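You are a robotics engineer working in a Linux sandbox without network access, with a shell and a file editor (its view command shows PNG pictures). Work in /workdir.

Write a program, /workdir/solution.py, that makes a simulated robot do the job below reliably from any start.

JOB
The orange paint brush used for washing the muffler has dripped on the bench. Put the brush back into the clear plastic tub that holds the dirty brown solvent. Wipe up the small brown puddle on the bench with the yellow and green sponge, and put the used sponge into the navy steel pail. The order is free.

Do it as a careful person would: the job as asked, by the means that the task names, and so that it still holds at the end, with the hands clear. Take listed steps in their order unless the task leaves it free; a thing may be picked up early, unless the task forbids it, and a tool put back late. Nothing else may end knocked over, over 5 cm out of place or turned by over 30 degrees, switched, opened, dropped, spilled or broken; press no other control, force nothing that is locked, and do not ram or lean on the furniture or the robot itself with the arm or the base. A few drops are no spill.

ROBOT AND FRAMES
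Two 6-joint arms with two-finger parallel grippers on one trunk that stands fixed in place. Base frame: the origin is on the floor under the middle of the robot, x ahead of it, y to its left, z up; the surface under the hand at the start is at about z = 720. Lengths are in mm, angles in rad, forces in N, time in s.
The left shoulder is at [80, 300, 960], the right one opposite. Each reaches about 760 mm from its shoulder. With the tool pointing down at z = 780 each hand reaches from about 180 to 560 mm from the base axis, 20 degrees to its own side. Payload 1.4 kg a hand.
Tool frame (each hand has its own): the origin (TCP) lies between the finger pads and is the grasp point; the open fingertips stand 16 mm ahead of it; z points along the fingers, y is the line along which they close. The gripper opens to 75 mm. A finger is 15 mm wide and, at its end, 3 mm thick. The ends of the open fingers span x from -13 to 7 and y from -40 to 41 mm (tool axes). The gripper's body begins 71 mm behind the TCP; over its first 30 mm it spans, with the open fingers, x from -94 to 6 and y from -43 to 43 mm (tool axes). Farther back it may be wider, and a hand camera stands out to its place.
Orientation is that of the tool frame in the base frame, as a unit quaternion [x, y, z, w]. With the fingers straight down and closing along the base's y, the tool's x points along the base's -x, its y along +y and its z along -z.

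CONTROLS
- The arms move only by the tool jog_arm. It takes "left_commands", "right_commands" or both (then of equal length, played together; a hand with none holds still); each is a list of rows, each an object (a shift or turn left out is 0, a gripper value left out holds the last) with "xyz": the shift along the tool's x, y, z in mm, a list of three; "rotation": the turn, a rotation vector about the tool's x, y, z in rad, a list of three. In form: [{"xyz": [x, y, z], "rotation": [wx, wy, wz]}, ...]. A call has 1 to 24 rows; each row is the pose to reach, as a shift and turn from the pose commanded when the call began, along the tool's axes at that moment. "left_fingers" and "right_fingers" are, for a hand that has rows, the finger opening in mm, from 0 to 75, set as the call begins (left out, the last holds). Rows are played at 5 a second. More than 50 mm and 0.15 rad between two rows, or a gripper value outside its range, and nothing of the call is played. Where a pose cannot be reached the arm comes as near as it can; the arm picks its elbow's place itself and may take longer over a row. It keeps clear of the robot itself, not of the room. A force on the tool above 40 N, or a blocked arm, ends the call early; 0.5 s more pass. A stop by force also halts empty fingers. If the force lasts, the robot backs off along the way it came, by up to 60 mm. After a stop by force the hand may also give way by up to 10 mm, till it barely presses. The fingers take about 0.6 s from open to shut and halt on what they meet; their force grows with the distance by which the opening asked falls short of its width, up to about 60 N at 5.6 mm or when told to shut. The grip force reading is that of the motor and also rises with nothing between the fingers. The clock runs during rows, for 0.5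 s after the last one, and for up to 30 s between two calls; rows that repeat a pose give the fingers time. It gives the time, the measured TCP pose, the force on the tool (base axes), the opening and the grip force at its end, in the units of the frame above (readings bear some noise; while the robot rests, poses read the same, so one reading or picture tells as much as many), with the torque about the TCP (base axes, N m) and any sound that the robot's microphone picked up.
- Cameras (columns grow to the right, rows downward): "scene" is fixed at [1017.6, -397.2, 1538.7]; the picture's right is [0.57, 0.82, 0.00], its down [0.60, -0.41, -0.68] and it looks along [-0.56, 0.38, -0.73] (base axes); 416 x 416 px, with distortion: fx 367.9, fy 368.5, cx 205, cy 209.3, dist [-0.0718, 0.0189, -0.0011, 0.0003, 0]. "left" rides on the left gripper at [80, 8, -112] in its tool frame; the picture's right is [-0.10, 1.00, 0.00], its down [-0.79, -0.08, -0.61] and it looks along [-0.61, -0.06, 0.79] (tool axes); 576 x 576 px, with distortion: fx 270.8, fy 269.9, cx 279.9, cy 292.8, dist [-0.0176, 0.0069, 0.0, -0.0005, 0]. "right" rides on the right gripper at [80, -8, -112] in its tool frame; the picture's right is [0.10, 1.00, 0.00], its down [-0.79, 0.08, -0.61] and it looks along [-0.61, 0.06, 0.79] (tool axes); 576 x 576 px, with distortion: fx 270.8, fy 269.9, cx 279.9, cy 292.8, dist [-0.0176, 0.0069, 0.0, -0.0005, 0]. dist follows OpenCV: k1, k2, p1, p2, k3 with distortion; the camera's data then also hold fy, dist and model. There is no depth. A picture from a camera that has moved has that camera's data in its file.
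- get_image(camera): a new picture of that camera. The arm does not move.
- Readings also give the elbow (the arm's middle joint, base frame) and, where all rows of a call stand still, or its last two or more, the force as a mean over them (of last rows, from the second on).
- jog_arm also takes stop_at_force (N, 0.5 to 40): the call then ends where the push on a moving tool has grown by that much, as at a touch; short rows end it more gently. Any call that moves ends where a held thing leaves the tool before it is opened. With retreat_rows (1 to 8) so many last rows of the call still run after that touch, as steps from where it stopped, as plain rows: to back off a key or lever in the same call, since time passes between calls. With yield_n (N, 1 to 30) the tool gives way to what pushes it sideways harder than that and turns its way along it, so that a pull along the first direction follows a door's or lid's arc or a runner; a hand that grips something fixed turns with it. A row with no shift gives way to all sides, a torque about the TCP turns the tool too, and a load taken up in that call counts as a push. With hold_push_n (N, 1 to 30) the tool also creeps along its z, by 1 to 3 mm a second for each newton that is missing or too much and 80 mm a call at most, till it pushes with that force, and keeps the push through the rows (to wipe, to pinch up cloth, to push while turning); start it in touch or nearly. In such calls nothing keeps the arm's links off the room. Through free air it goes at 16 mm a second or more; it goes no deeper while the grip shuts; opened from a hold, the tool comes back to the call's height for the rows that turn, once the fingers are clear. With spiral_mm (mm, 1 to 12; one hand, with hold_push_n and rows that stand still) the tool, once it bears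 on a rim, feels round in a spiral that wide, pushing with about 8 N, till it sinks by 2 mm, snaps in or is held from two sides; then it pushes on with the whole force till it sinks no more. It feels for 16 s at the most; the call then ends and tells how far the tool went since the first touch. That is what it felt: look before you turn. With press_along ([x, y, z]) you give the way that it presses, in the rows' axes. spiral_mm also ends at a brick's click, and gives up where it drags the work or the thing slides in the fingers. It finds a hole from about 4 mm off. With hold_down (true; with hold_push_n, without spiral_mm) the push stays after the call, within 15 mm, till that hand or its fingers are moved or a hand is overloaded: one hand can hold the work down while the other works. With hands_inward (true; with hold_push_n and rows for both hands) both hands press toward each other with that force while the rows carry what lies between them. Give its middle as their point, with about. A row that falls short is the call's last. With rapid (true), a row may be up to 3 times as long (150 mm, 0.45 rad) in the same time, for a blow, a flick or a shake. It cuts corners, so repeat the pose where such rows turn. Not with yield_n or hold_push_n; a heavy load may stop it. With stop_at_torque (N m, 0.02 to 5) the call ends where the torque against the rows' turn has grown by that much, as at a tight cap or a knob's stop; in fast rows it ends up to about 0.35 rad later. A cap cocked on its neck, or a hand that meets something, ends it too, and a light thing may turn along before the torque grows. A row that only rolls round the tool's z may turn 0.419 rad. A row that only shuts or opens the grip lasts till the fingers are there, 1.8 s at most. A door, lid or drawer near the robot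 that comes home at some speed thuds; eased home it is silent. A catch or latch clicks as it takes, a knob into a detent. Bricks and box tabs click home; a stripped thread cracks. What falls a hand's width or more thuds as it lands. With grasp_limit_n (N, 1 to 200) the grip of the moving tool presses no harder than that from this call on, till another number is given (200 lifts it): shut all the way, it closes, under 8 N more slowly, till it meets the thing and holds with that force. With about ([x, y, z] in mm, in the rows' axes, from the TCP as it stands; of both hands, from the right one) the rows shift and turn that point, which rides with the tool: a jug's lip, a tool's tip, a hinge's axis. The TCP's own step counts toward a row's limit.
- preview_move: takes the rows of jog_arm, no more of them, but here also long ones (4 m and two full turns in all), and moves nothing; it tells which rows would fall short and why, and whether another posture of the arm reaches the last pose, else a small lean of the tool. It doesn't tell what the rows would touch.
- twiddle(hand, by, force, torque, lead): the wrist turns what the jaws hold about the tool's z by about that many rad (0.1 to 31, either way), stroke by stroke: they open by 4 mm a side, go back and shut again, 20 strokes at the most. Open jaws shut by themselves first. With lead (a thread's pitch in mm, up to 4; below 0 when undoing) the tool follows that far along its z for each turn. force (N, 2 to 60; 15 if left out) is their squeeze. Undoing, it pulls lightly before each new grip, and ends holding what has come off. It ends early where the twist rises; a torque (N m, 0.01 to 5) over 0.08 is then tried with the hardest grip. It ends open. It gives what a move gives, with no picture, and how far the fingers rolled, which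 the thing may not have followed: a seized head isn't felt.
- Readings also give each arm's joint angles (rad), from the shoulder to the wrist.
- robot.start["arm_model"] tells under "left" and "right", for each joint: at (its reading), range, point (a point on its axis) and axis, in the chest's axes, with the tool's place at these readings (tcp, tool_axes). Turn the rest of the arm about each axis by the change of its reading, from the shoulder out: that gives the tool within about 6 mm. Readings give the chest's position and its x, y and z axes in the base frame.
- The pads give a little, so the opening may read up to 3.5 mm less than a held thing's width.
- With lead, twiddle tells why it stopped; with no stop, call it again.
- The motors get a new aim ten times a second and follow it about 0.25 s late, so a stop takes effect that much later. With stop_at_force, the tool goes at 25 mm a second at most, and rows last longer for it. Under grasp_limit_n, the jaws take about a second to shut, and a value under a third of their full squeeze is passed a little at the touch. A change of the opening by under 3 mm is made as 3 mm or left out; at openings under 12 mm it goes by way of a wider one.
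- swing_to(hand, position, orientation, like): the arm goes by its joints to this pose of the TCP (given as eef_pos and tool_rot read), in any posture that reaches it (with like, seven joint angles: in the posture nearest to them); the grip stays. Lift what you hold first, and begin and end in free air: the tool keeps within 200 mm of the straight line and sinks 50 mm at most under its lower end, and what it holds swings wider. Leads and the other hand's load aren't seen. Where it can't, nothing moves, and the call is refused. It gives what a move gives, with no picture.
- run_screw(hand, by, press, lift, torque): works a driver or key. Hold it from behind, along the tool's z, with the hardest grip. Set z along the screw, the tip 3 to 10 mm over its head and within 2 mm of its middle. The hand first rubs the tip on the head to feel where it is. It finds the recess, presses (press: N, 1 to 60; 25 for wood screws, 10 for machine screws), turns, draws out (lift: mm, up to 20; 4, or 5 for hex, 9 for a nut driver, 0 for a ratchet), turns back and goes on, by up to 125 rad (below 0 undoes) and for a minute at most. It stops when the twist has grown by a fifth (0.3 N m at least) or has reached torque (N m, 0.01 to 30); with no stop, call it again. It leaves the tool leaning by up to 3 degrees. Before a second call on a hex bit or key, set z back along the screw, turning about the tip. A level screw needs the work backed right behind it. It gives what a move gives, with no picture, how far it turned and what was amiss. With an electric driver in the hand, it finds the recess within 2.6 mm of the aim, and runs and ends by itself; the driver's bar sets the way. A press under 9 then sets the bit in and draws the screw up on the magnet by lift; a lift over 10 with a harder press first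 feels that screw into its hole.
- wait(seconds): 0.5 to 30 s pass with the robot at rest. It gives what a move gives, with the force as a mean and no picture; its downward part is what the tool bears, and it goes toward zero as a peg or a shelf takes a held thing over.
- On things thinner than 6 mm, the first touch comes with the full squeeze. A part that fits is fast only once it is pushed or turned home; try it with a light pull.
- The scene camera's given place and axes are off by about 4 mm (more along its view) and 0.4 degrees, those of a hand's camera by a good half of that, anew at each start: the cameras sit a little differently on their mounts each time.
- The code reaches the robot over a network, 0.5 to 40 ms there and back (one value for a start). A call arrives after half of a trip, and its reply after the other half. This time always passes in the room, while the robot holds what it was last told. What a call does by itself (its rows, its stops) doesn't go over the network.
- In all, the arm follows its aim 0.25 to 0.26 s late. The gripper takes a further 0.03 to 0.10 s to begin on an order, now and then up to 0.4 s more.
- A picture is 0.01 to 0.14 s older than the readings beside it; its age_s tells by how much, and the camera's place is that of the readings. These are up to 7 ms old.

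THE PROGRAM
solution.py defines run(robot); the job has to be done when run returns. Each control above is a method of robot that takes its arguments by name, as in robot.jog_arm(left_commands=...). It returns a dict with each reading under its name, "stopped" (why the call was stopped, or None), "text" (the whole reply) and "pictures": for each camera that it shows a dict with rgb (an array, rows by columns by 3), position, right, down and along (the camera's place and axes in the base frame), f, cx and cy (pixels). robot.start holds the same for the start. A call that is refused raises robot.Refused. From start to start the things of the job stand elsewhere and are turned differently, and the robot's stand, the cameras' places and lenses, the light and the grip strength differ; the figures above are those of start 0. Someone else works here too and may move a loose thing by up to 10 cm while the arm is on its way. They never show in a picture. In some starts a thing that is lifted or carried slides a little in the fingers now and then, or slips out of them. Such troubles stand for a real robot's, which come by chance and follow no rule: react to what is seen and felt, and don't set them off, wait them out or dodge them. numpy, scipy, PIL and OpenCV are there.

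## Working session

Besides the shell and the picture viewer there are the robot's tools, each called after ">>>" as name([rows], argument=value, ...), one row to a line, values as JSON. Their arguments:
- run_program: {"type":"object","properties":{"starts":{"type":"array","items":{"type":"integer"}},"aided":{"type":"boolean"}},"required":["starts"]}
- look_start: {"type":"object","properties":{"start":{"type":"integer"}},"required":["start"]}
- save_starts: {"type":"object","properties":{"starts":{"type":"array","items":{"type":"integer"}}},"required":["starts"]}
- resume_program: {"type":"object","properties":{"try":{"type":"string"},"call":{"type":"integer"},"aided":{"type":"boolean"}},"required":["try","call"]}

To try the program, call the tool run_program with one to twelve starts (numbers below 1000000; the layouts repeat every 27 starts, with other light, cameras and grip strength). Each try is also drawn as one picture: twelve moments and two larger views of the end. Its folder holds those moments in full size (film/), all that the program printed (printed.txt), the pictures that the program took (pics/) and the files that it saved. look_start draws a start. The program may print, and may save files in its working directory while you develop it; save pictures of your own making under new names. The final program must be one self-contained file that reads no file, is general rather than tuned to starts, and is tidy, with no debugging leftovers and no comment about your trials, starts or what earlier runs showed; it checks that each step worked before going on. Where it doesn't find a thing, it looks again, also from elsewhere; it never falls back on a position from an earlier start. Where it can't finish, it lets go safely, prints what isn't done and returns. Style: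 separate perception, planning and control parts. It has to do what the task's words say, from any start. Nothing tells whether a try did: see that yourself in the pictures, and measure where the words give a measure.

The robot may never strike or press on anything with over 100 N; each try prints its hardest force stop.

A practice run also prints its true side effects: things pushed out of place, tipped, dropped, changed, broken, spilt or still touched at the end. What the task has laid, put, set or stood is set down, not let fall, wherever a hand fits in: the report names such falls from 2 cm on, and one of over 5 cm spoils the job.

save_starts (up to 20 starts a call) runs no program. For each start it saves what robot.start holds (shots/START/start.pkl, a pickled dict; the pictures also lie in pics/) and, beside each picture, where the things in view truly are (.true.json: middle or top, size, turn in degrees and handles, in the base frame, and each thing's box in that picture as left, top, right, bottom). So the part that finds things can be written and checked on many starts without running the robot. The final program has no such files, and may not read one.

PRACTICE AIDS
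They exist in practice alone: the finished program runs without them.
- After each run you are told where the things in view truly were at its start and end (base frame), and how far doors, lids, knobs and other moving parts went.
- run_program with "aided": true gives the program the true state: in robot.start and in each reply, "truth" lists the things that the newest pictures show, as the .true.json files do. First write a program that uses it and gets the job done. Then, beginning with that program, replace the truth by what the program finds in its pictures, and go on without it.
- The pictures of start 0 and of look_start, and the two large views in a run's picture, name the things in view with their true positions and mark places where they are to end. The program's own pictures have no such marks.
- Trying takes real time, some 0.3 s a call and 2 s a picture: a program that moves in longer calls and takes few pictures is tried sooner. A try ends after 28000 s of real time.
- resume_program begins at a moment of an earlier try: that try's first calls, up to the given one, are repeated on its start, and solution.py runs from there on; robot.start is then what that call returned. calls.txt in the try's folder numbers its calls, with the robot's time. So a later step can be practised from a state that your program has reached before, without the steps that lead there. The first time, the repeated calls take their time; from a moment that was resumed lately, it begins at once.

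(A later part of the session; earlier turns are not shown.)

View /workdir/runs/035_start16223/film.png

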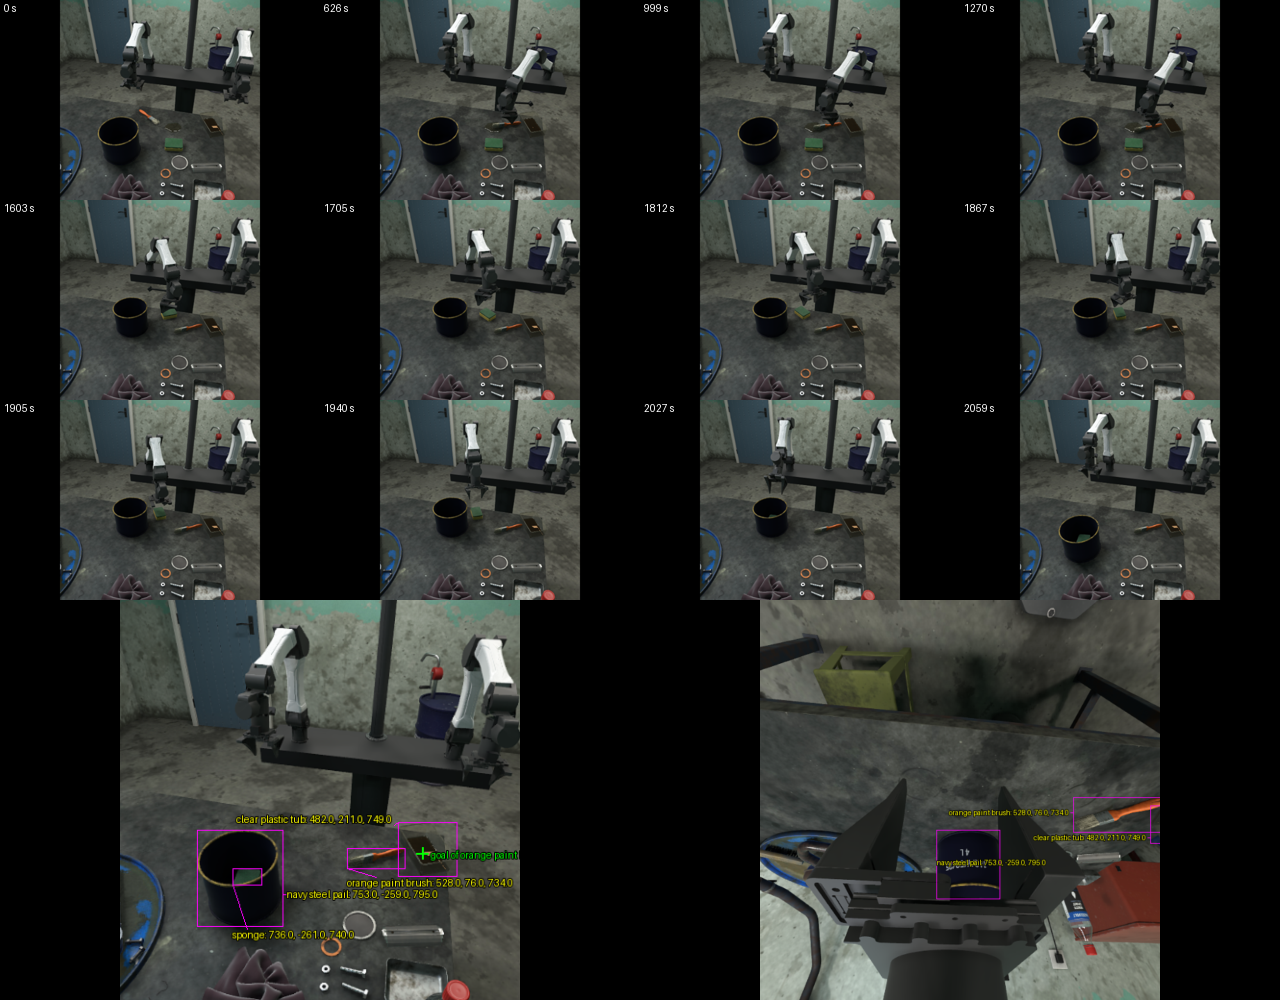

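```bash
cd /workdir && sed -n 60,130p runs/035_start16223/log.txt | cut -c1-330; ls runs/035_start16223/pics | head -80 | tr '\n' ' '
```

```text
    l t70.9 __enter__>lowered>follow>slide n5 R3.4 pos [457.4 -13.7 752.5] err [4.  0.3 8.5] F [1.1, -0.1, 2.2] w 50.0 g 0.0  
    l t72.2 __enter__>lowered>follow>slide n4 R2.5 pos [457.2 -14.  736.3] err [ 4.8 -0.1 12.1] F [1.2, -0.4, 4.2] w 50.0 g 0.1  
    l t74.7 return_brush>g>take>fingers n3 R6.0 pos [454.8 -15.2 736.1] err [ 2.4 -1.4 11.8] F [2.1, -0.9, 4.1] w 15.7 g 27.0  
    l t76.7 __exit__>lowered>nudge>slide n7 R6.7 pos [448.8  -9.8 767. ] err [ -3.6   4.  -11. ] F [0.8, -0.4, -2.7] w 15.4 g 27.0  
  LOOK 16 left R2.0/2.6 sponge [677.4   9.2 736. ] y97 a0.96 s0.32 e4.2 d[-1.6  1.2]
      held brush [-16.4   0.   13.3] pitch 10.7 load [453.5 -27.4 755.8] truth {'centre': [455.0, -27.0, 755.0], 'size': [187.0, 28.0, 12.0], 'yaw': -73.0, 'tilt': 2}
>> lean_brush t77
  plan tub ('left', array([446.5, 195.3, 778.3]), 'lean 10', 'cost 0.0') 0.0s
    l t79.4 close_in>close_in>travel>swing n23 R7.1 pos [461.9  47.5 827.7] err [0. 0. 0.] F [-0.7, 0.7, 0.4] w 0.0 g 18.6 stopped in row 6 (left hand): the held thing left the tool; the commanded pose is now the measured one 
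<< lean_brush EXC Setback the left arm stopped: stopped in row 6 (left hand): the held thing left the tool; the commanded pose is now the measured one
<< return_brush EXC Setback the left arm stopped: stopped in row 6 (left hand): the held thing left the tool; the commanded pose is now the measured one
    l t80.5 run>attempt>recover>fingers n3 R2.2 pos [461.8  47.5 827.8] err [-0.1 -0.   0.1] F [-0.7, 0.2, 0.5] w 0.0 g 18.1  
    l t82.1 attempt>recover>open_to>fingers n3 R4.0 pos [461.7  47.6 828. ] err [-0.2  0.1  0.3] F [-3.6, 2.1, -1.1] w 50.0 g 0.1  
>> return_brush t82
  LOOK 17 scene R1.2/1.4 pail [ 761.9 -252.4  720. ] y42 a1.00 s1.00 e4.8 d[-4.1  3.6] | tub [487.3 213.2 720. ] y29 a0.83 s1.00 e8.6 d[5.3 2.2] | sponge [673.   10.2 736. ] y103 a0.98 s1.00 e5.5 d[-6.   2.2]
    l t83.5 views_of>view_from>travel>swing n4 R2.4 pos [463.1  42.9 867.3] err [-0.8  3.5 -9. ] F [-5.0, 4.9, -3.8] w 50.0 g 0.1  
  LOOK 18 left R1.4/2.1 tub [477.8 208.5 720. ] y26 a0.99 s0.49 e2.4 d[-4.2 -2.5] | sponge [672.6  11.1 736. ] y103 a0.74 s0.31 e5.2 d[-6.4  3.1]
    l t86.3 views_of>view_from>travel>swing n8 R4.7 pos [466.1  50.6 870.3] err [ 0.1 -0.5 -5.1] F [8.2, -4.9, 0.3] w 50.0 g 0.1  
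  LOOK 19 left R1.5/2.3 pail [ 756.5 -249.7  720. ] y155 a0.97 s0.59 e7.1 d[-9.5  6.3] | tub [478.6 209.4 720. ] y25 a0.95 s1.00 e2.4 d[-3.4 -1.6] | sponge [674.7  11.3 736. ] y100 a0.99 s0.47 e5.0 d[-4.3  3.3]
    l t90.6 views_of>view_from>travel>swing n15 R6.9 pos [453.7  34.8 869.4] err [-0.4  2.1 -6.1] F [-0.7, 0.7, -2.0] w 50.0 g 0.0  
  LOOK 20 left R2.2/2.9 pail [ 757.3 -249.   720. ] y41 a0.99 s0.48 e7.3 d[-8.7  7. ] | sponge [674.5  10.4 736. ] y100 a1.00 s1.00 e2.8 d[-4.5  2.4]
  = find_anyhow None
    l t93.4 views>view_from>travel>swing n7 R4.4 pos [400.9 188.8 926.7] err [ 0.9 -1.2 -3.3] F [4.5, -0.9, 0.3] w 50.0 g 0.0  
  LOOK 21 left R1.5/2.3 tub [476.7 211.5 720. ] y25 a1.00 s1.00 e2.2 d[-5.3  0.5]
  = find_anyhow None
    l t97.7 views>view_from>travel>swing n14 R6.7 pos [439.8  61.3 952.8] err [-0.2  1.3  2.8] F [-5.0, 4.3, -2.0] w 50.0 g 0.1  
  LOOK 22 left R2.0/2.8 pail [ 757.9 -251.5  720. ] y41 a0.99 s0.28 e7.0 d[-8.1  4.5] | tub [478.9 209.1 720. ] y25 a0.96 s0.97 e3.0 d[-3.1 -1.9] | sponge [674.7   8.9 736. ] y100 a0.99 s0.78 e3.9 d[-4.3  0.9]
  = find_anyhow None
    l t101.0 views>view_from>travel>swing n9 R5.6 pos [381.3  62.  926.9] err [ 1.3  2.  -3.1] F [4.4, -3.6, 1.1] w 50.0 g 0.0  
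  LOOK 23 left R1.5/2.4 tub [478.1 210.3 720. ] y26 a0.95 s1.00 e2.8 d[-3.9 -0.7] | brush [483.1  47.5 726. ] y-69 a0.79 s1.00 e3.8 d[ 5.1 -4.5] | sponge [674.6   9.9 736. ] y100 a1.00 s0.67 e5.2 d[-4.4  1.9]
>> take brush t101
  plan brush ('left', array([476.1,  65.9, 736.2]), 'lean 10', 'cost 1.0') 0.0s
    l t104.2 close_in>close_in>travel>swing n9 R5.5 pos [473.4  66.3 823. ] err [-2.6  0.3  4.8] F [-6.4, 2.4, 0.7] w 50.0 g 0.0  
  LOOK 24 left R1.9/2.7 tub [477.5 208.3 720. ] y26 a1.00 s0.25 e2.4 d[-4.5 -2.7] | sponge [674.5  10.6 736. ] y101 a1.00 s0.86 e3.2 d[-4.5  2.6]
  LOOK 25 scene R2.5/2.6 pail [ 760.9 -251.4  720. ] y39 a1.00 s1.00 e4.8 d[-5.1  4.6] | tub [486.1 212.  720. ] y29 a0.85 s1.00 e8.8 d[4.1 1. ] | sponge [671.8  10.9 736. ] y100 a0.97 s1.00 e5.6 d[-7.2  2.9]
    l t106.3 close_in>close_in>travel>swing n3 R1.9 pos [477.7  63.7 776.7] err [ 1.6 -2.2  8.5] F [-0.1, -1.8, 1.1] w 50.0 g 0.0  
  LOOK 26 left R1.5/2.8 tub [478.1 208.8 720. ] y25 a1.00 s0.19 e2.3 d[-3.9 -2.2] | sponge [673.1  10.9 736. ] y99 a0.97 s0.74 e3.6 d[-5.9  2.9]
  LOOK 27 scene R2.5/2.6 pail [ 760.8 -251.5  720. ] y41 a1.00 s1.00 e4.8 d[-5.2  4.5] | tub [485.9 211.9 720. ] y29 a0.84 s1.00 e8.7 d[3.9 0.9] | sponge [671.8  10.  736. ] y103 a0.98 s1.00 e5.5 d[-7.2  2. ]
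  LOOK 28 scene R1.1/1.3 pail [ 760.8 -251.6  720. ] y43 a1.00 s1.00 e4.8 d[-5.2  4.4] | tub [486.1 212.2 720. ] y29 a0.84 s1.00 e8.9 d[4.1 1.2] | sponge [671.9  10.5 736. ] y100 a0.97 s1.00 e5.7 d[-7.1  2.5]
    l t109.3 views_of>view_from>travel>swing n7 R3.9 pos [471.8  54.5 867.9] err [-1.8  1.3 -8.3] F [0.2, -0.1, -2.2] w 50.0 g 0.0  
  LOOK 29 left R1.4/2.4 tub [476.2 207.5 720. ] y26 a0.98 s0.52 e2.2 d[-5.8 -3.5] | sponge [672.8   9.8 736. ] y101 a1.00 s0.32 e6.3 d[-6.2  1.8]
    l t112.4 views_of>view_from>travel>swing n8 R5.0 pos [473.8  65.7 869.6] err [-1.6  0.9 -5.9] F [-0.2, -0.2, -1.8] w 50.0 g 0.1  
  LOOK 30 left R1.3/2.5 pail [ 752.8 -248.5  720. ] y40 a0.97 s0.47 e7.5 d[-13.2   7.5] | tub [477.5 208.5 720. ] y25 a0.94 s1.00 e2.2 d[-4.5 -2.5] | sponge [673.3  11.3 736. ] y99 a1.00 s0.33 e5.8 d[-5.7  3.3]
    l t117.0 views_of>view_from>travel>swing n15 R7.2 pos [464.3  48.5 870.1] err [ 0.2  2.3 -5.3] F [2.3, -0.6, -1.1] w 50.0 g 0.1  
  LOOK 31 left R1.8/2.7 pail [ 753.3 -246.4  720. ] y40 a0.99 s0.37 e8.0 d[-12.7   9.6] | tub [477.  207.8 720. ] y25 a1.00 s0.17 e3.8 d[-5.  -3.2] | sponge [673.   10.3 736. ] y99 a1.00 s1.00 e2.9 d[-6.   2.3]
  = find_anyhow None
    l t120.1 views>view_from>travel>swing n7 R5.2 pos [399.7 190.1 927.3] err [-0.3  0.1 -2.7] F [-1.1, -0.8, -2.8] w 50.0 g 0.0  
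  LOOK 32 left R1.3/2.4 tub [474.  211.5 720. ] y25 a1.00 s1.00 e2.2 d[-8.   0.5]
  = find_anyhow None
    l t124.4 views>view_from>travel>swing n13 R6.7 pos [440.2  62.3 953.8] err [0.2 2.3 3.8] F [-6.8, 5.8, -2.9] w 50.0 g 0.0  
  LOOK 33 left R1.9/2.9 pail [ 754.8 -249.6  720. ] y42 a0.99 s0.27 e7.0 d[-11.2   6.4] | tub [476.5 208.4 720. ] y25 a0.97 s0.97 e3.0 d[-5.5 -2.6] | sponge [672.8   9.6 736. ] y100 a0.99 s0.79 e3.9 d[-6.2  1.6]
  = find_anyhow None
    l t127.9 views>view_from>travel>swing n9 R5.4 pos [381.1  62.2 926.8] err [ 1.1  2.2 -3.2] F [4.4, -2.7, 0.9] w 50.0 g 0.0  
  LOOK 34 left R1.4/2.5 tub [476.  209.7 720. ] y26 a0.96 s1.00 e2.8 d[-6.  -1.3] | brush [481.9  47.  726. ] y-68 a0.77 s1.00 e3.7 d[ 3.9 -5. ] | sponge [672.7  10.2 736. ] y100 a1.00 s0.67 e5.1 d[-6.3  2.2]
    l t131.4 close_in>close_in>travel>swing n9 R5.4 pos [473.1  65.7 822.2] err [-1.5  0.4  4. ] F [-6.3, 2.9, -0.7] w 50.0 g 0.0  
  LOOK 35 left R1.8/2.8 tub [475.5 208.1 720. ] y26 a1.00 s0.26 e2.4 d[-6.5 -2.9] | sponge [672.1  11.3 736. ] y100 a0.99 s0.83 e3.2 d[-6.9  3.3]
  LOOK 36 scene R2.4/2.5 pail [ 760.6 -250.8  720. ] y42 a1.00 s1.00 e4.8 d[-5.4  5.2] | tub [483.4 211.1 720. ] y29 a0.83 s1.00 e8.8 d[1.4 0.1] | sponge [670.3  10.3 736. ] y103 a0.98 s1.00 e5.6 d[-8.7  2.3]
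    l t133.6 close_in>close_in>travel>swing n3 R2.3 pos [476.5  63.4 775.7] err [ 2.  -1.9  7.4] F [1.4, -2.4, 0.5] w 50.0 g 0.1  
  LOOK 37 left R1.3/2.4 tub [475.9 208.5 720. ] y26 a1.00 s0.22 e2.2 d[-6.1 -2.5] | sponge [671.3  11.1 736. ] y98 a0.95 s0.71 e3.9 d[-7.7  3.1]
  LOOK 38 scene R2.6/2.7 pail [ 760.6 -250.6  720. ] y33 a1.00 s1.00 e4.8 d[-5.4  5.4] | tub [483.1 211.2 720. ] y29 a0.84 s1.00 e8.8 d[1.1 0.2] | sponge [670.1  10.  736. ] y103 a0.97 s1.00 e5.5 d[-8.9  2. ]
  = drift [-0.7  0.6]
    l t136.4 __enter__>lowered>follow>slide n5 R2.6 pos [474.9  65.7 752. ] err [ 3.  -2.1  8.2] F [0.1, 0.0, 1.8] w 50.0 g 0.2  
    l t137.7 __enter__>lowered>follow>slide n4 R2.4 pos [474.6  65.8 736.6] err [ 3.6 -2.2 12.3] F [-1.7, 0.1, 4.0] w 50.0 g 0.5  
    l t140.4 return_brush>g>take>fingers n3 R6.1 pos [473.   64.7 736.4] err [ 2.  -3.3 12.2] F [3.3, -3.6, 3.6] w 10.8 g 28.3  
    l t142.3 g>take>open_to>fingers n3 R3.9 pos [471.6  64.4 737. ] err [ 0.6 -3.6 12.8] F [-2.2, 1.3, 0.5] w 49.7 g 0.0  
    l t144.2 __exit__>lowered>nudge>slide n7 R4.8 pos [466.4  69.5 769. ] err [-4.5  1.4 -9.4] F [0.3, -0.5, -1.4] w 49.7 g 0.1  
<< take EXC Setback the fingers have missed the brush
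<< return_brush EXC Setback the fingers have missed the brush
>> return_brush t144
  LOOK 39 scene R1.4/1.5 pail [ 760.4 -250.5  720. ] y36 a1.00 s1.00 e4.8 d[-5.6  5.5] | tub [484.2 211.6 720. ] y29 a0.83 s1.00 e8.6 d[2.2 0.6] | sponge [670.6  10.4 736. ] y103 a0.98 s1.00 e5.5 d[-8.4  2.4]
    l t146.3 views_of>view_from>travel>swing n7 R3.2 pos [470.6  55.1 867.1] err [-1.1  1.8 -9.2] F [-0.4, 0.1, -1.6] w 49.7 g 0.0  
000_left.json 000_left.png 000_right.json 000_right.png 000_scene.json 000_scene.png 004_left.json 004_left.png 006_left.json 006_left.png 009_left.json 009_left.png 013_right.json 013_right.png 015_right.json 015_right.png 018_right.json 018_right.png 022_right.json 022_right.png 024_right.json 024_right.png 026_right.json 026_right.png 028_right.json 028_right.png 035_right.json 035_right.png 039_right.json 039_right.png 047_right.json 047_right.png 052_left.json 052_left.png 055_left.json 055_left.png 061_left.json 061_left.png 066_scene.json 066_scene.png 068_left.json 068_left.png 070_left.json 070_left.png 073_left.json 073_left.png 075_left.json 075_left.png 078_left.json 078_left.png 080_left.json 080_left.png 083_left.json 083_left.png 084_scene.json 084_scene.png 086_left.json 086_left.png 087_scene.json 087_scene.png 088_scene.json 088_scene.png 090_left.json 090_left.png 092_left.json 092_left.png 095_left.json 095_left.png 097_left.json 097_left.png 100_left.json 100_left.png 102_left.json 102_left.png 105_left.json 105_left.png 106_scene.json 106_scene.png 108_left.json 108_left.png 
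```

```bash
cd /workdir && awk 'NR>800' runs/035_start16223/log.txt | grep -nE '^>>|EXC|^  =|plan |held|stopped|take>fingers' | grep -v find_anyhow | cut -c1-300 | tail -130
```

```text
10:  = drift [ 3.4 -3.5]
20:>> wipe_puddle t1391
21:>> take sponge t1391
22:  plan sponge ('left', array([608.8, 109.7, 741.3]), 'lean 40', 'cost 5.2') 14.3s
28:  = drift [2.7 0.8]
31:    l t1431.6 fetch_sponge>g>take>fingers n3 R7.0 pos [613.9 105.6 739. ] err [ 3.1 -0.1  2.2] F [-3.3, 0.7, 0.4] w 47.9 g 6.1  
34:      held sponge [-6.4 -0.   9.4] pitch -40.5 load [613.2  96.5 776.2] truth {'centre': [617.0, 98.0, 774.0]}
36:>> wipe_puddle t1434
37:  = wiping 1587 share 0.74 [48, 56]
38:>> wipe t1434
41:      held sponge [-6.4 -0.   9.4] pitch -40.5 load [515.1 -35.2 814.6] truth {'centre': [521.0, -33.0, 811.0]}
51:      held sponge [-6.4 -0.   9.4] pitch -40.5 load [505.7 -79.6 772.6] truth {'centre': [511.0, -79.0, 769.0]}
60:>> wipe_puddle t1488
63:      held sponge [-6.4 -0.   9.4] pitch -40.5 load [532.9  29.5 870.1] truth {'centre': [536.0, 28.0, 867.0]}
66:      held sponge [-6.4 -0.   9.4] pitch -40.5 load [488.4 -35.1 871.2] truth {'centre': [495.0, -31.0, 867.0]}
67:  = puddle_remains 0
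69:>> bin_sponge t1500
70:>> lay t1500
73:      held sponge [-6.4 -0.   9.4] pitch -40.5 load [442.2 -62.2 775.1] truth {'centre': [448.0, -62.0, 772.0]}
84:>> bin_sponge t1528
85:>> move_pail t1528
86:  plan pail ('right', array([ 711.6, -243.1,  850. ]), 'lean 50', 'cost 0.0') 0.0s
93:  = drift [ 1.4 -2. ]
103:>> bin_sponge t1566
104:>> take sponge t1566
105:  plan sponge ('right', array([443.8, -85.2, 751. ]), 'lean 0', 'cost 0.0') 0.1s
115:  = drift [-1.6  3.4]
118:    r t1597.0 bin_sponge>g>take>fingers n3 R12.8 pos [444.3 -81.6 753.9] err [2.9 0.6 6.8] F [2.7, 1.3, 3.9] w 27.3 g 6.7  
119:    r t1599.2 __exit__>lowered>nudge>slide n6 R8.5 pos [438.6 -85.1 781. ] err [0. 0. 0.] F [-3.2, -3.2, -1.1] w 0.0 g 32.0 stopped in row 6 (right hand): the held thing left the tool; the commanded pose is now the measured one 
120:<< take EXC Setback the right arm stopped: stopped in row 6 (right hand): the held thing left the tool; the commanded pose is now the measured one
121:<< bin_sponge EXC Setback the right arm stopped: stopped in row 6 (right hand): the held thing left the tool; the commanded pose is now the measured one
124:>> bin_sponge t1602
131:  = sponge_in_pail False
134:  = sponge_in_pail False
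135:>> take sponge t1615
136:  plan sponge ('right', array([436.8, -87.7, 751. ]), 'lean 0', 'cost 0.0') 0.1s
143:  = drift [-2.4  1.5]
146:    r t1642.8 bin_sponge>g>take>fingers n3 R12.9 pos [434.9 -87.4 751. ] err [ 2.4 -0.9  6.1] F [2.8, 1.0, 1.6] w 33.2 g 6.7  
147:    r t1646.2 __exit__>lowered>nudge>slide n6 R11.4 pos [430.8 -89.1 788.4] err [0. 0. 0.] F [-0.6, -0.8, 0.4] w 0.0 g 23.1 stopped in row 6 (right hand): the held thing left the tool; the commanded pose is now the measured one 
148:<< take EXC Setback the right arm stopped: stopped in row 6 (right hand): the held thing left the tool; the commanded pose is now the measured one
149:<< bin_sponge EXC Setback the right arm stopped: stopped in row 6 (right hand): the held thing left the tool; the commanded pose is now the measured one
150:    r t1646.7 run>attempt>recover>fingers n3 R0.6 pos [430.9 -89.  788.5] err [0. 0. 0.] F [0.0, 1.0, -0.2] w 0.0 g 23.2 stopped in row 1 (right hand): the held thing left the tool; the commanded pose is now the measured one 
152:>> bin_sponge t1648
161:  = sponge_in_pail False
164:  = sponge_in_pail False
165:>> take sponge t1663
166:  plan sponge ('right', array([425.4, -85.2, 751. ]), 'lean 0', 'cost 0.0') 0.1s
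173:  = drift [-2.1  1.1]
176:    r t1690.5 bin_sponge>g>take>fingers n3 R17.9 pos [421.8 -85.4 749.7] err [ 1.9 -0.5  4.7] F [-0.8, -1.4, 1.7] w 36.0 g 6.1  
179:      held sponge [-25.8  -0.   13.7] pitch 0.0 load [411.6 -64.  772.1] truth {'centre': [417.0, -66.0, 765.0]}
181:>> bin_sponge t1693
182:>> lower_sponge t1693
183:  plan pail ('right', array([ 564.7, -213.4,  930.6]), 'lean 15', 'cost 6.1') 0.1s
185:<< lower_sponge EXC Setback the right arm stopped: its fingers are empty
186:<< bin_sponge EXC Setback the right arm stopped: its fingers are empty
189:>> bin_sponge t1703
196:  = sponge_in_pail False
199:  = sponge_in_pail False
200:>> take sponge t1716
201:  plan sponge ('right', array([418.4, -94. , 751. ]), 'lean 0', 'cost 0.0') 0.1s
210:  = drift [-1.7  1.1]
213:    r t1744.5 bin_sponge>g>take>fingers n3 R13.5 pos [414.9 -94.  749.9] err [ 1.8 -0.9  5.3] F [3.5, 1.9, 2.2] w 36.4 g 5.6  
216:      held sponge [-27.1  -0.   14. ] pitch 0.1 load [425.7 -74.3 771.1] truth {'centre': [432.0, -77.0, 767.0]}
218:>> bin_sponge t1747
219:>> lower_sponge t1747
220:  plan pail ('right', array([ 564.5, -213.8,  931.1]), 'lean 15', 'cost 6.2') 0.1s
221:    r t1753.5 close_in>close_in>travel>swing n4 R21.1 pos [412.3 -95.9 788.6] err [0. 0. 0.] F [0.5, 0.7, 0.2] w 0.3 g 0.1 stopped in row 1 (right hand): the held thing left the tool; the commanded pose is now the measured one 
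222:<< lower_sponge EXC Setback the right arm stopped: stopped in row 1 (right hand): the held thing left the tool; the commanded pose is now the measured one
223:<< bin_sponge EXC Setback the right arm stopped: stopped in row 1 (right hand): the held thing left the tool; the commanded pose is now the measured one
226:>> bin_sponge t1756
233:  = sponge_in_pail False
236:  = sponge_in_pail False
237:>> take sponge t1770
238:  plan sponge ('right', array([413.9, -94.4, 751. ]), 'lean 0', 'cost 0.0') 0.1s
247:  = drift [-2.9  1. ]
250:    r t1799.2 bin_sponge>g>take>fingers n3 R14.2 pos [410.2 -94.1 749.6] err [ 2.4 -0.7  4.8] F [1.7, 0.8, 3.3] w 35.3 g 6.3  
253:      held sponge [-26.6  -0.   13.9] pitch 0.7 load [423.  -78.8 771. ] truth {'centre': [429.0, -82.0, 762.0]}
255:>> bin_sponge t1801
256:>> lower_sponge t1801
257:  plan pail ('right', array([ 564.6, -214.4,  931.4]), 'lean 15', 'cost 6.6') 0.1s
258:    r t1807.3 close_in>close_in>travel>swing n4 R10.9 pos [406.4 -96.6 788.8] err [0. 0. 0.] F [-1.8, -1.4, -1.5] w 0.0 g 35.6 stopped in row 1 (right hand): the held thing left the tool; the commanded pose is now the measured one 
259:<< lower_sponge EXC Setback the right arm stopped: stopped in row 1 (right hand): the held thing left the tool; the commanded pose is now the measured one
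260:<< bin_sponge EXC Setback the right arm stopped: stopped in row 1 (right hand): the held thing left the tool; the commanded pose is now the measured one
263:>> bin_sponge t1810
270:  = sponge_in_pail False
273:  = sponge_in_pail False
274:>> take sponge t1824
275:  plan sponge ('right', array([ 405.4, -132.6,  751. ]), 'lean 0', 'cost 0.0') 0.1s
285:  = drift [ -2.5 -10. ]
288:    r t1854.2 bin_sponge>g>take>fingers n3 R16.1 pos [ 400.3 -144.8  749.7] err [0.4 0.6 4.4] F [0.8, -0.3, 1.6] w 33.2 g 6.1  
291:      held sponge [-28.7  -0.   13.7] pitch 0.0 load [ 415.3 -122.3  774. ] truth {'centre': [436.0, -129.0, 749.0]}
293:>> bin_sponge t1856
294:>> lower_sponge t1856
295:  plan pail ('right', array([ 563.7, -215.6,  931. ]), 'lean 15', 'cost 6.1') 0.1s
296:    r t1863.1 close_in>close_in>travel>swing n4 R11.7 pos [ 398.5 -145.   788.1] err [0. 0. 0.] F [0.6, -1.4, 0.3] w 0.0 g 39.2 stopped in row 1 (right hand): the held thing left the tool; the commanded pose is now the measured one 
297:<< lower_sponge EXC Setback the right arm stopped: stopped in row 1 (right hand): the held thing left the tool; the commanded pose is now the measured one
298:<< bin_sponge EXC Setback the right arm stopped: stopped in row 1 (right hand): the held thing left the tool; the commanded pose is now the measured one
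301:>> bin_sponge t1866
308:  = sponge_in_pail False
311:  = sponge_in_pail False
312:>> take sponge t1880
313:  plan sponge ('right', array([ 412.9, -138.5,  751. ]), 'lean 0', 'cost 0.0') 0.1s
323:  = drift [-9.6 -4.6]
326:    r t1911.6 bin_sponge>g>take>fingers n3 R18.7 pos [ 401.9 -144.6  751.4] err [ 0.5 -0.8  5.3] F [0.2, -0.1, 1.9] w 31.1 g 5.9  
327:    r t1914.2 __exit__>lowered>nudge>slide n6 R12.2 pos [ 398.1 -146.9  786.6] err [0. 0. 0.] F [-0.4, 0.3, 0.6] w 0.0 g 35.1 stopped in row 6 (right hand): the held thing left the tool; the commanded pose is now the measured one 
328:<< take EXC Setback the right arm stopped: stopped in row 6 (right hand): the held thing left the tool; the commanded pose is now the measured one
329:<< bin_sponge EXC Setback the right arm stopped: stopped in row 6 (right hand): the held thing left the tool; the commanded pose is now the measured one
330:    r t1914.5 run>attempt>recover>fingers n3 R0.6 pos [ 397.9 -146.6  786.7] err [0. 0. 0.] F [-0.5, 0.1, 1.1] w 0.0 g 35.5 stopped in row 1 (right hand): the held thing left the tool; the commanded pose is now the measured one 
332:>> bin_sponge t1916
339:  = sponge_in_pail False
342:  = sponge_in_pail False
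343:>> take sponge t1930
344:  plan sponge ('right', array([ 410.1, -160.1,  749.7]), 'lean 15', 'cost 1.5') 0.1s
353:  = drift [-2.9  0.8]
356:    r t1960.0 bin_sponge>g>take>fingers n3 R13.9 pos [ 407.5 -158.7  748.7] err [2.8 0.3 4.3] F [0.1, -1.2, 3.2] w 37.1 g 6.4  
359:      held sponge [-25.1  -0.   20.2] pitch 15.6 load [ 426.5 -148.5  772.4] truth {'centre': [432.0, -152.0, 764.0]}
361:>> bin_sponge t1962
362:>> lower_sponge t1962
363:  plan pail ('right', array([ 539.3, -263.8,  935.3]), 'lean 14', 'cost 11.5') 0.1s
370:      held sponge [-25.1  -0.   20.2] pitch 15.6 load [ 536.9 -262.4  975.1] truth {'centre': [536.0, -265.0, 967.0]}
373:      held sponge [-25.1  -0.   20.2] pitch 15.6 load [ 564.9 -260.8  924.8] truth {'centre': [564.0, -264.0, 917.0]}
374:  = drift [ 2.9 -1.8]
387:>> bin_sponge t2011
390:  = sponge_in_pail True
392:>> restore_pail t2012
393:>> move_pail t2012
394:  plan pail ('right', array([ 450.8, -272.5,  803. ]), 'lean 50', 'cost 0.0') 0.0s
403:  = drift [-2.2 -1.8]
413:>> restore_pail t2049
416:>> clear_hands t2049
```

```bash
cd /workdir && cat src/c_things.py; cat pn.py
```

```text
# ======================================================================================
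# Perception: finding the things by their colours and outlines
# ======================================================================================

class Colours:
    """How much redder, bluer and lighter than the bench each pixel is, on a log scale."""

    def __init__(self, view):
        levels = np.log(blur(view.rgb, 0.7) + 6.0)
        middle = Sheet((370.0, 800.0, -350.0, 270.0), 8.0).points(BENCH)
        seen = view.sees(middle)
        bench = view.sample(levels, middle)[seen] if seen.sum() > 200 else levels[view.open > 0]
        plain = np.median(bench - bench[:, 1:2], axis=0)
        near_plain = np.abs(bench - bench[:, 1:2] - plain).sum(axis=1) < 0.15
        levels = levels - np.median(bench[near_plain] if near_plain.any() else bench, axis=0)
        self.red, self.blue = levels[..., 0] - levels[..., 1], levels[..., 2] - levels[..., 1]
        self.light = levels.mean(axis=2)


def filled(mask, gap):
    """The mask with narrow gaps and all holes closed."""
    mask = cv2.morphologyEx(mask.astype(np.uint8), cv2.MORPH_CLOSE, np.ones((gap, gap), np.uint8))
    outlines = cv2.findContours(mask, cv2.RETR_EXTERNAL, cv2.CHAIN_APPROX_SIMPLE)[0]
    return cv2.drawContours(np.zeros_like(mask), [line for line in outlines if cv2.contourArea(line) > 12], -1, 1, -1)


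def hull_outline(corners, eye, count=72):
    """Points along the outline that a convex body shows to an eye."""
    along = corners.mean(axis=0) - eye
    across = np.linalg.svd(along[None])[2][1:]
    flat = (corners - eye) @ across.T / np.maximum((corners - eye) @ along, 1.0)[:, None]
    order = cv2.convexHull((flat * 1e5).astype(np.float32), returnPoints=False).ravel()
    order = np.r_[order, order[0]]
    run = np.r_[0, np.cumsum(np.linalg.norm(np.diff(flat[order], axis=0), axis=1))]
    spots = np.linspace(0, run[-1], count, endpoint=False)
    return np.array([np.interp(spots, run, corners[order, axis]) for axis in range(3)]).T


def rounded_box(length, width, low, high, corner):
    x, y = length / 2, width / 2
    ring = [(sx * a, sy * b) for sx in (1, -1) for sy in (1, -1) for a, b in ((x, y - corner), (x - corner, y))]
    return np.array([(a, b, z) for a, b in ring for z in (low, high)])


class Model:
    """A thing's look. Its frame's origin rests at the height rest; turns are the ways that its patch may lie."""

    name, size, corners, rest, turns = "", None, None, BENCH, (0.0, math.pi / 2)
    least_seen = 0.68

    def outline(self, eye):
        return hull_outline(self.corners, eye)

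    @staticmethod
    def edged(mask, colours):
        """The mask on whose edge the outline is to lie."""
        return mask

    def support(self, view, frame, outline):
        """How well the model's colour fills its outline."""
        inner = np.vstack([outline * share + outline.mean(axis=0) * (1 - share) for share in (0.4, 0.8)])
        seen = view.sees(inner)
        filling = view.sample(painted(view, self)[0], inner[None])[0] > 0
        return min(1.0, 0.25 + (np.sum(filling & seen) + 0.5) / (np.sum(seen) + 1.0))


class Sponge(Model):
    name = "sponge"

    def __init__(self, order=(0, 1, 2)):
        self.size = SPONGE_SIZE[list(order)]
        self.rest = BENCH + self.size[2] / 2
        self.corners = rounded_box(*self.size[:2], -self.size[2] / 2, self.size[2] / 2, 2.0)

    @staticmethod
    def paint(colours):
        green = (colours.red < -0.13) & (colours.blue < -0.08)
        yellow = (colours.red < 0.3) & (colours.blue < -0.3) & (colours.light > -0.2)
        shaded = (colours.red < 0.06) & (colours.blue < -0.4) & (colours.light > -0.9)
        return filled(green | yellow | shaded, 3)


class Tub(Model):
    """The clear tub shows by as much of the solvent as is seen through its opening."""

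    name, size, least_seen = "tub", TUB_SIZE, 0.55
    SURFACE, MOUTH = np.array([74.0, 43.0]), np.array([81.0, 49.5])
    corners = rounded_box(*2 * SURFACE, SOLVENT_LEVEL - 1.0, SOLVENT_LEVEL, 2.0)

    @staticmethod
    def paint(colours):
        brown = blur(1.5 * colours.red - 2.0 * colours.blue - 0.6 * colours.light, 0.8) > 0.6
        return filled(brown & (colours.blue < -0.08) & (colours.red < 0.42) & (colours.red > -0.05)
                      & (colours.light < -0.1), 5)

    def outline(self, eye):
        parts = []
        levels = (self.SURFACE, SOLVENT_LEVEL), (self.MOUTH, TUB_SIZE[2] - 2.0)
        for (halves, height), (other, other_height) in (levels, levels[::-1]):
            ring = hull_outline(rounded_box(*2 * halves, height, height, 2.0), np.array([0.0, 0.0, 1000.0]))
            crossing = ring + (eye - ring) * (other_height - height) / max(eye[2] - height, 1.0)
            parts.append(ring[np.all(np.abs(crossing[:, :2]) < other, axis=1)])
        return np.vstack(parts)


class Pail(Model):
    """The navy pail is placed by its yellow rim."""

    name, size, turns = "pail", np.array([2 * PAIL_RADIUS, 2 * PAIL_RADIUS, PAIL_HEIGHT]), (0.0,)
    least_seen = 0.33
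    RING = np.array([(math.cos(angle), math.sin(angle), 0.0) for angle in np.arange(60) * math.pi / 30])
    corners = np.vstack([RING * PAIL_RADIUS, RING * PAIL_RADIUS + UP * PAIL_HEIGHT])

    @staticmethod
    def paint(colours):
        red, blue = blur(colours.red, 1.0), blur(colours.blue, 1.0)
        navy = (blue > 0.15) & (np.abs(red) < 0.2) & (colours.light < -0.3) | (colours.light < -1.25) & (blue > 0.03)
        return filled(cv2.morphologyEx(navy.astype(np.uint8), cv2.MORPH_OPEN, np.ones((3, 3), np.uint8)), 11)

    @staticmethod
    def edged(mask, colours):
        rim = (colours.blue < -0.1) & (colours.red > -0.02) & (colours.red < 0.35) & (colours.light > -0.5)
        return rim.astype(np.uint8) & cv2.dilate(mask, np.ones((25, 25), np.uint8))

    def outline(self, eye):
        middle = self.RING * (PAIL_RADIUS + 0.6) + UP * (PAIL_HEIGHT - 1.3)
        across = np.cross(np.cross(UP, self.RING), middle - eye)
        across *= RIM_BEAD / np.linalg.norm(across, axis=1)[:, None]
        return np.vstack([middle + across, middle - across])


class Brush(Model):
    """The brush shows by its orange handle. Its x axis points to the bristles."""

    name, size, rest, turns = "brush", BRUSH_SIZE, BENCH + BRUSH_SIZE[2] / 2, (0.0, math.pi)
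    STATIONS = np.linspace(-92.0, 18.0, 28)
    HALF_WIDTHS = np.interp(STATIONS, (-94, -86, -72, -58, -40, -20, -5, 2, 10, 18),
                            (2.5, 7.5, 11.0, 11.5, 10.0, 7.3, 7.0, 9.0, 13.5, 14.5))
    corners = box_corners((-94, -11, -4), (20, 11, 4))

    @staticmethod
    def paint(colours):
        return filled((colours.red > 0.3) & (colours.blue < -0.12) & (colours.light > 0.0), 3)

    def outline(self, eye):
        normal = np.array([-eye[2], eye[1]])
        halves = np.c_[self.HALF_WIDTHS, np.minimum(self.HALF_WIDTHS, 5.5)]
        edge = halves ** 2 * normal / np.linalg.norm(halves * normal, axis=1)[:, None]
        ends = [(x, share * width, 0.0) for x, width in ((-94.0, 1.5), (20.5, 8.0)) for share in np.linspace(-1, 1, 6)]
        return np.vstack([np.c_[self.STATIONS, edge], np.c_[self.STATIONS, -edge], ends])

    def support(self, view, frame, outline):
        """The pale ferrule and bristles must lie at the handle's broad end."""
        head = apply(frame, [(x, y, 3.0) for x in range(28, 70, 6) for y in (-6, 0, 6)])
        seen = view.sees(head)
        pale = view.sample(colours_of(view).light, head[None])[0] > 0.15
        return super().support(view, frame, outline) * (0.6 + 0.4 * (np.sum(pale & seen) + 0.7) / (np.sum(seen) + 1.0))


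MODELS = {"pail": [Pail()], "tub": [Tub()], "brush": [Brush()],
          "sponge": [Sponge(), Sponge((0, 2, 1)), Sponge((1, 2, 0))]}
STAINED = 0.07
ON_BENCH = np.array([60.0, 60.0, 0.01, 1e-4, 1e-4, 1.0])
ANYHOW = np.array([60.0, 60.0, 30.0, 0.05, 0.3, 1.0])
IN_HAND = np.array([12.0, 3.0, 3.0, 0.03, 0.25, 0.06])


class Sighting:
    """Where a thing was seen: agree is the share of its visible outline that fits, seen the share in view."""

    def __init__(self, model, frame, agree=1.0, seen=1.0, error=3.0):
        self.model, self.frame, self.agree, self.seen, self.error = model, frame, agree, seen, error

    @property
    def place(self):
        return self.frame[:3, 3]

    @property
    def size(self):
        return self.model.size

    @property
    def merit(self):
        return self.agree * self.seen ** 0.3

    @property
    def sound(self):
        return self.agree > 0.76 and self.seen > self.model.least_seen and self.error < 9.0

    @property
    def firm(self):
        """Whether the sighting is good enough to overrule an earlier one; an unusual posture needs a close look."""
        if self.model is not MODELS[self.model.name][0]:
            return self.error < 3.5
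        return self.error < 5.0 or self.agree > 0.95

    @property
    def on_bench(self):
        return abs(self.place[2] - self.model.rest) < 8.0

    @property
    def corners(self):
        """The corners of the whole thing."""
        if self.model.name == "pail":
            return apply(self.frame, Pail.corners)
        lift = UP * self.size[2] / 2 if self.model.name == "tub" else 0.0
        return apply(self.frame, box_corners(-self.size / 2, self.size / 2) + lift)

    def turn_to(self, other):
        """The least rotation vector that brings the thing's length in line with the other sighting."""
        here, there = self.frame[:3, 0], other.frame[:3, 0]
        if self.model.name == "pail":
            return np.zeros(3)
        if self.model.name != "brush" and here @ there < 0:
            there = -there
        axis = np.cross(here, there)
        return axis * math.atan2(np.linalg.norm(axis), here @ there) / (np.linalg.norm(axis) + 1e-12)

    def apart(self, other):
        """The greatest distance by which the two sightings differ."""
        return float(np.linalg.norm(self.place - other.place) + np.linalg.norm(self.turn_to(other)) * self.size[0] / 2)

    def motion_to(self, other):
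        """The motion that takes the thing from this sighting to the other."""
        return twist(np.r_[other.place, self.turn_to(other)]) @ pose(-self.place)


def colours_of(view):
    if view.colours is None:
        view.colours = Colours(view)
    return view.colours


def painted(view, model):
    """The model's colour mask in a view, and each pixel's signed distance from the mask's edge."""
    if model.name not in view.masks:
        mask = model.paint(colours_of(view))
        edged = model.edged(mask, view.colours)
        outside, inside = (cv2.distanceTransform(part, cv2.DIST_L2, 5) for part in (1 - edged, edged))
        view.masks[model.name] = mask, blur(np.minimum(np.where(edged, 1.0 - inside, outside), 200.0), 0.6)
    return view.masks[model.name]


def behind_pail(eye, points, pail):
    """Whether the pail's wall stands between the eye and the points."""
    if pail is None:
        return np.zeros(len(points), bool)
    rise = np.clip((BENCH + PAIL_HEIGHT - points[:, 2:]) / np.maximum(eye[2] - points[:, 2:], 1.0), 0, 1)
    start, way = points[:, :2] - pail.place[:2], (eye - points)[:, :2] * rise
    share = np.clip(-np.sum(start * way, axis=1) / (np.sum(way * way, axis=1) + 1e-6), 0, 1)
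    nearest = np.linalg.norm(start + way * share[:, None], axis=1)
    within = np.maximum(np.linalg.norm(start, axis=1), np.linalg.norm(start + way, axis=1)) < PAIL_RADIUS - 8.0
    return (nearest < PAIL_RADIUS + 5.0) & ~within


def fit_outline(model, views, start, spread, pail=None):
    """Moves the model from start, as far as spread allows, till its outline lies on its colour's edge."""
    frame = start
    nudges = np.diag([1.0, 1.0, 1.0, 0.01, 0.01, 0.01])
    for tolerance in (25.0, 20.0, 15.0, 10.0, 7.0, 5.0, 3.5, 2.5, 2.0, 2.0):
        normal, gradient = np.diag(spread ** -2.0), difference(start, frame) * spread ** -2.0
        frames = [frame] + [frame @ twist(nudge) for nudge in nudges]
        fits, shares = [], []
        for view in views:
            local = model.outline(apply(inverse(frame), view.position))
            if len(local) < 20:
                continue
            points = np.array([apply(each, local) for each in frames])
            seen = view.sees(points[0]) & ~behind_pail(view.position, points[0], pail)
            if seen.sum() < 8:
                continue
            pixel = np.linalg.norm(points[0, seen] - view.position, axis=1) / view.focal
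            gaps = view.sample(painted(view, model)[1], points[:, seen]) * pixel
            slopes = (gaps[1:] - gaps[0]).T / nudges.diagonal()
            weight = 1 / ((1.5 + 2.5 * pixel) ** 2 * (1 + (gaps[0] / (tolerance + 0.5 * pixel)) ** 2) ** 2)
            normal = normal + slopes.T @ (slopes * weight[:, None])
            gradient = gradient + slopes.T @ (gaps[0] * weight)
            allowed = 1.5 + 1.2 * pixel + 0.012 * model.size[1]
            fits.append(np.mean(1 / (1 + (gaps[0] / allowed) ** 4)) * model.support(view, frame, points[0]))
            shares.append(seen.mean())
        if not fits:
            return None
        step = -np.linalg.solve(normal, gradient)
        frame = frame @ twist(step / max(1.0, np.linalg.norm(step[:3]) / 25.0, np.linalg.norm(step[3:]) / 0.35))
        if tolerance == 5.0 and max(fits) < 0.25:
            return None
    error = math.sqrt(np.trace(np.linalg.inv(normal)[:3, :3])) + 0.8 * min(
        float(view.footprint(frame[:3, 3])) for view in views)
    return Sighting(model, frame, float(np.average(fits, weights=shares)), max(shares), error)


def guesses(model, view, lift=0.0):
    """First poses for the model: one for each patch of its colour and each way that it may be turned."""
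    _, labels, facts, _ = cv2.connectedComponentsWithStats(painted(view, model)[0] * view.open)
    middle = model.corners.mean(axis=0)
    patches = []
    for label in np.argsort(-facts[1:, cv2.CC_STAT_AREA])[:10] + 1:
        pixels = np.argwhere(labels == label)[:, ::-1]
        points = view.land(view.rays(pixels[::len(pixels) // 300 + 1]), model.rest + middle[2] + lift)[:, :2]
        centre = np.median(points, axis=0)
        if not (WORK_AREA[0] - 50 < centre[0] < WORK_AREA[1] and WORK_AREA[2] - 50 < centre[1] < WORK_AREA[3]):
            continue
        centre = points[np.linalg.norm(points - centre, axis=1) < 250.0].mean(axis=0)
        expected = view.project(model.corners - middle + np.r_[centre, model.rest + middle[2] + lift])
        share = len(pixels) / (cv2.contourArea(cv2.convexHull(expected.astype(np.float32))) + 1.0)
        if 0.2 < share < 3.0:
            _, sides, angle = cv2.minAreaRect(points.astype(np.float32))
            patches.append((centre, math.radians(angle) + (math.pi / 2 if sides[0] < sides[1] else 0.0)))
    return [flat_pose(*centre, yaw + extra, model.rest + lift) @ pose((-middle[0], 0, 0))
            for centre, yaw in patches[:3] for extra in model.turns]


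def best_sighting(sightings):
    sound = (each for each in sightings if each is not None and each.sound)
    return max(sound, key=lambda each: each.merit, default=None)


def find_on_bench(name, view, last=None, pail=None):
    """The thing as it rests on the bench in this view, or None."""
    found = None
    for model in MODELS[name]:
        starts = guesses(model, view)
        if last is not None:
            starts.append(flat_pose(*last.place[:2], yaw_of(last.frame), model.rest))
        best = best_sighting(fit_outline(model, [view], start, ON_BENCH, pail) for start in starts)
        if best is not None and (found is None or best.agree > found.agree + 0.1):
            found = best
        if found is not None and found.agree > 0.85:
            break
    return found


def find_near(view, expected, spread, pail=None):
    """The thing close to where it is expected, even if much of it is hidden, or None."""
    found = fit_outline(expected.model, [view], expected.frame, spread, pail)
    if found is not None and found.agree > 0.7 and found.seen > 0.15 and found.error < 9.0:
        return found if np.linalg.norm(found.place - expected.place) < 20.0 else None
    return None


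def find_anyhow(name, views, starts=()):
    """The thing in any place and slant, from several views at once, or None."""
    model = MODELS[name][0]
    guessed = [start for view in views[:2] for lift in (0.0, 45.0) for start in guesses(model, view, lift)]
    return best_sighting(fit_outline(model, views, start, ANYHOW) for start in [*starts, *guessed])


def brush_in_tub(brush, tub):
    """Whether the brush's middle lies within the tub and one of its ends reaches far down into it."""
    handle, middle, bristles = apply(inverse(tub.frame) @ brush.frame, [(-75.0, 0, 0), (0, 0, 0), (75.0, 0, 0)])
    low = min(handle, bristles, key=lambda end: end[2])
    return bool(np.all(np.abs([middle[:2], low[:2]]) < TUB_SIZE[:2] / 2) and low[2] < 40.0)


def sponge_in_pail(view, pail):
    """Whether the sponge's colours show on the pail's floor."""
    sheet = Sheet.around(pail.place, PAIL_RADIUS, 3.0)
    top = BENCH + SPONGE_SIZE[2]
    points = sheet.points(top)
    mouth = points + (view.position - points) * (BENCH + PAIL_HEIGHT - top) / (view.position[2] - top)
    shows = view.sees(points) & (view.sample(painted(view, MODELS["sponge"][0])[0], points) > 0)
    for level in (points, mouth):
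        shows &= np.linalg.norm(level[..., :2] - pail.place[:2], axis=-1) < PAIL_RADIUS - 10.0
    return np.sum(shows) * sheet.cell ** 2 > 800.0


def brown_stain(views, sheet, things):
    """How much browner than the bench each cell of the sheet is in most views, and in how many it shows."""
    points, layers = sheet.points(BENCH), []
    for view in views:
        covered = cv2.dilate(painted(view, MODELS["sponge"][0])[0] * 255, np.ones((7, 7), np.uint8))
        for thing in things:
            cv2.fillConvexPoly(covered, cv2.convexHull(view.project(thing.corners).astype(np.int32)), 255)
        colours = colours_of(view)
        usable = (view.sees(points) & (view.footprint(points) < 4.5) & (view.sample(colours.light, points) < 0.45)
                  & (view.sample(cv2.dilate(covered, np.ones((7, 7), np.uint8)), points) == 0))
        brown = -view.sample(colours.blue, points) * (np.abs(view.sample(colours.red, points) - 0.03) < 0.14)
        layers.append(np.where(usable, masked_blur(brown, usable, 2.0 / sheet.cell), np.nan))
    layers = np.sort(layers, axis=0)
    counts = np.sum(~np.isnan(layers), axis=0)
    middle = np.take_along_axis(layers, np.maximum([(counts - 1) // 2, counts // 2], 0), axis=0)
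    return np.nan_to_num(middle.mean(axis=0)), counts


def find_puddle(views, things, bench):
    """Points all over the largest brown patch on the bench, or None."""
    sheet = Sheet(cell=2.0)
    brown, counts = brown_stain(views, sheet, things)
    on_bench = bench.margin(sheet.points(BENCH).reshape(-1, 3)).reshape(brown.shape) > -5.0
    mask = cv2.morphologyEx(((brown > STAINED) & (counts >= 2) & on_bench).astype(np.uint8),
                            cv2.MORPH_OPEN, np.ones((4, 4), np.uint8))
    count, labels = cv2.connectedComponents(filled(mask, 5))
    patches = [sheet.to_bench(np.argwhere(labels == label)[:, ::-1]) for label in range(1, count)]
    patches = [patch for patch in patches
               if len(patch) * sheet.cell ** 2 > 1200.0 and np.ptp(patch, axis=0).max() < 220.0]
    return max(patches, key=len, default=None)


def puddle_remains(views, things, puddle):
    """Points all over what is left of the puddle, or None if too little of its place is in view."""
    sheet = Sheet.around(puddle.mean(axis=0), 120.0, 2.0)
    brown, counts = brown_stain(views, sheet, things)
    place = np.zeros(brown.shape, np.uint8)
    place[tuple(np.clip(np.round(sheet.to_cells(puddle)).astype(int), 0, len(brown) - 1).T[::-1])] = 1
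    if np.mean(counts[place > 0] > 0) < 0.8:
        return None
    stained = (brown > STAINED) & (counts > 0) & (cv2.dilate(place, np.ones((21, 21), np.uint8)) > 0)
    stained = cv2.morphologyEx(stained.astype(np.uint8), cv2.MORPH_OPEN, np.ones((4, 4), np.uint8))
    return sheet.to_bench(np.argwhere(stained)[:, ::-1])


class BenchOutline:
    """The part of the bench top that the pictures prove: the hull of the marks that lie in its plane."""

    def __init__(self, calibration):
        marks = [np.array([[420.0, 0.0], [440.0, 20.0], [440.0, -20.0]])]
        for a, b, rays_a, rays_b in calibration.pairs:
            first, second = calibration.views[a], calibration.views[b]
            here, there = first.land(rays_a, BENCH)[:, :2], second.land(rays_b, BENCH)[:, :2]
            if np.linalg.norm(first.position - second.position) > 60.0:
                marks.append(here[np.linalg.norm(here - there, axis=1) < 2.5])
        self.sides = ConvexHull(np.vstack(marks)).equations

    def margin(self, points):
        """How far points lie inside the outline."""
        return -np.max(points[:, :2] @ self.sides[:, :2].T + self.sides[:, 2], axis=1)


import sys,glob,cv2,numpy as np
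from mont import mont
# pn.py SIZE run:look,look ...   (look numbers as in log.txt; f<k> = film frame)
S=int(sys.argv[1]); ims=[]
for a in sys.argv[2:]:
    run,ks=a.split(':'); d=glob.glob(f'runs/{run.replace("_","_start")}')[0]
    fs=sorted(glob.glob(d+'/pics/*.png'),key=lambda f:int(f.split('/')[-1].split('_')[0]))[2:]; fl=sorted(glob.glob(d+'/film/*'))
    for k in ks.split(','):
        f=fl[int(k[1:])] if k[0]=='f' else fs[int(k)]
        im=cv2.resize(cv2.imread(f)[...,::-1],(S,S),interpolation=cv2.INTER_AREA); im=(255*(im/255.)**.7).astype(np.uint8).copy(); cv2.putText(im,run[4:]+' '+k+' '+f.split('/')[-1][:-4],(4,14),0,.5,(255,255,0),1); ims.append(im)
mont(ims,min(len(ims),1600//S),'v/a.png')
```

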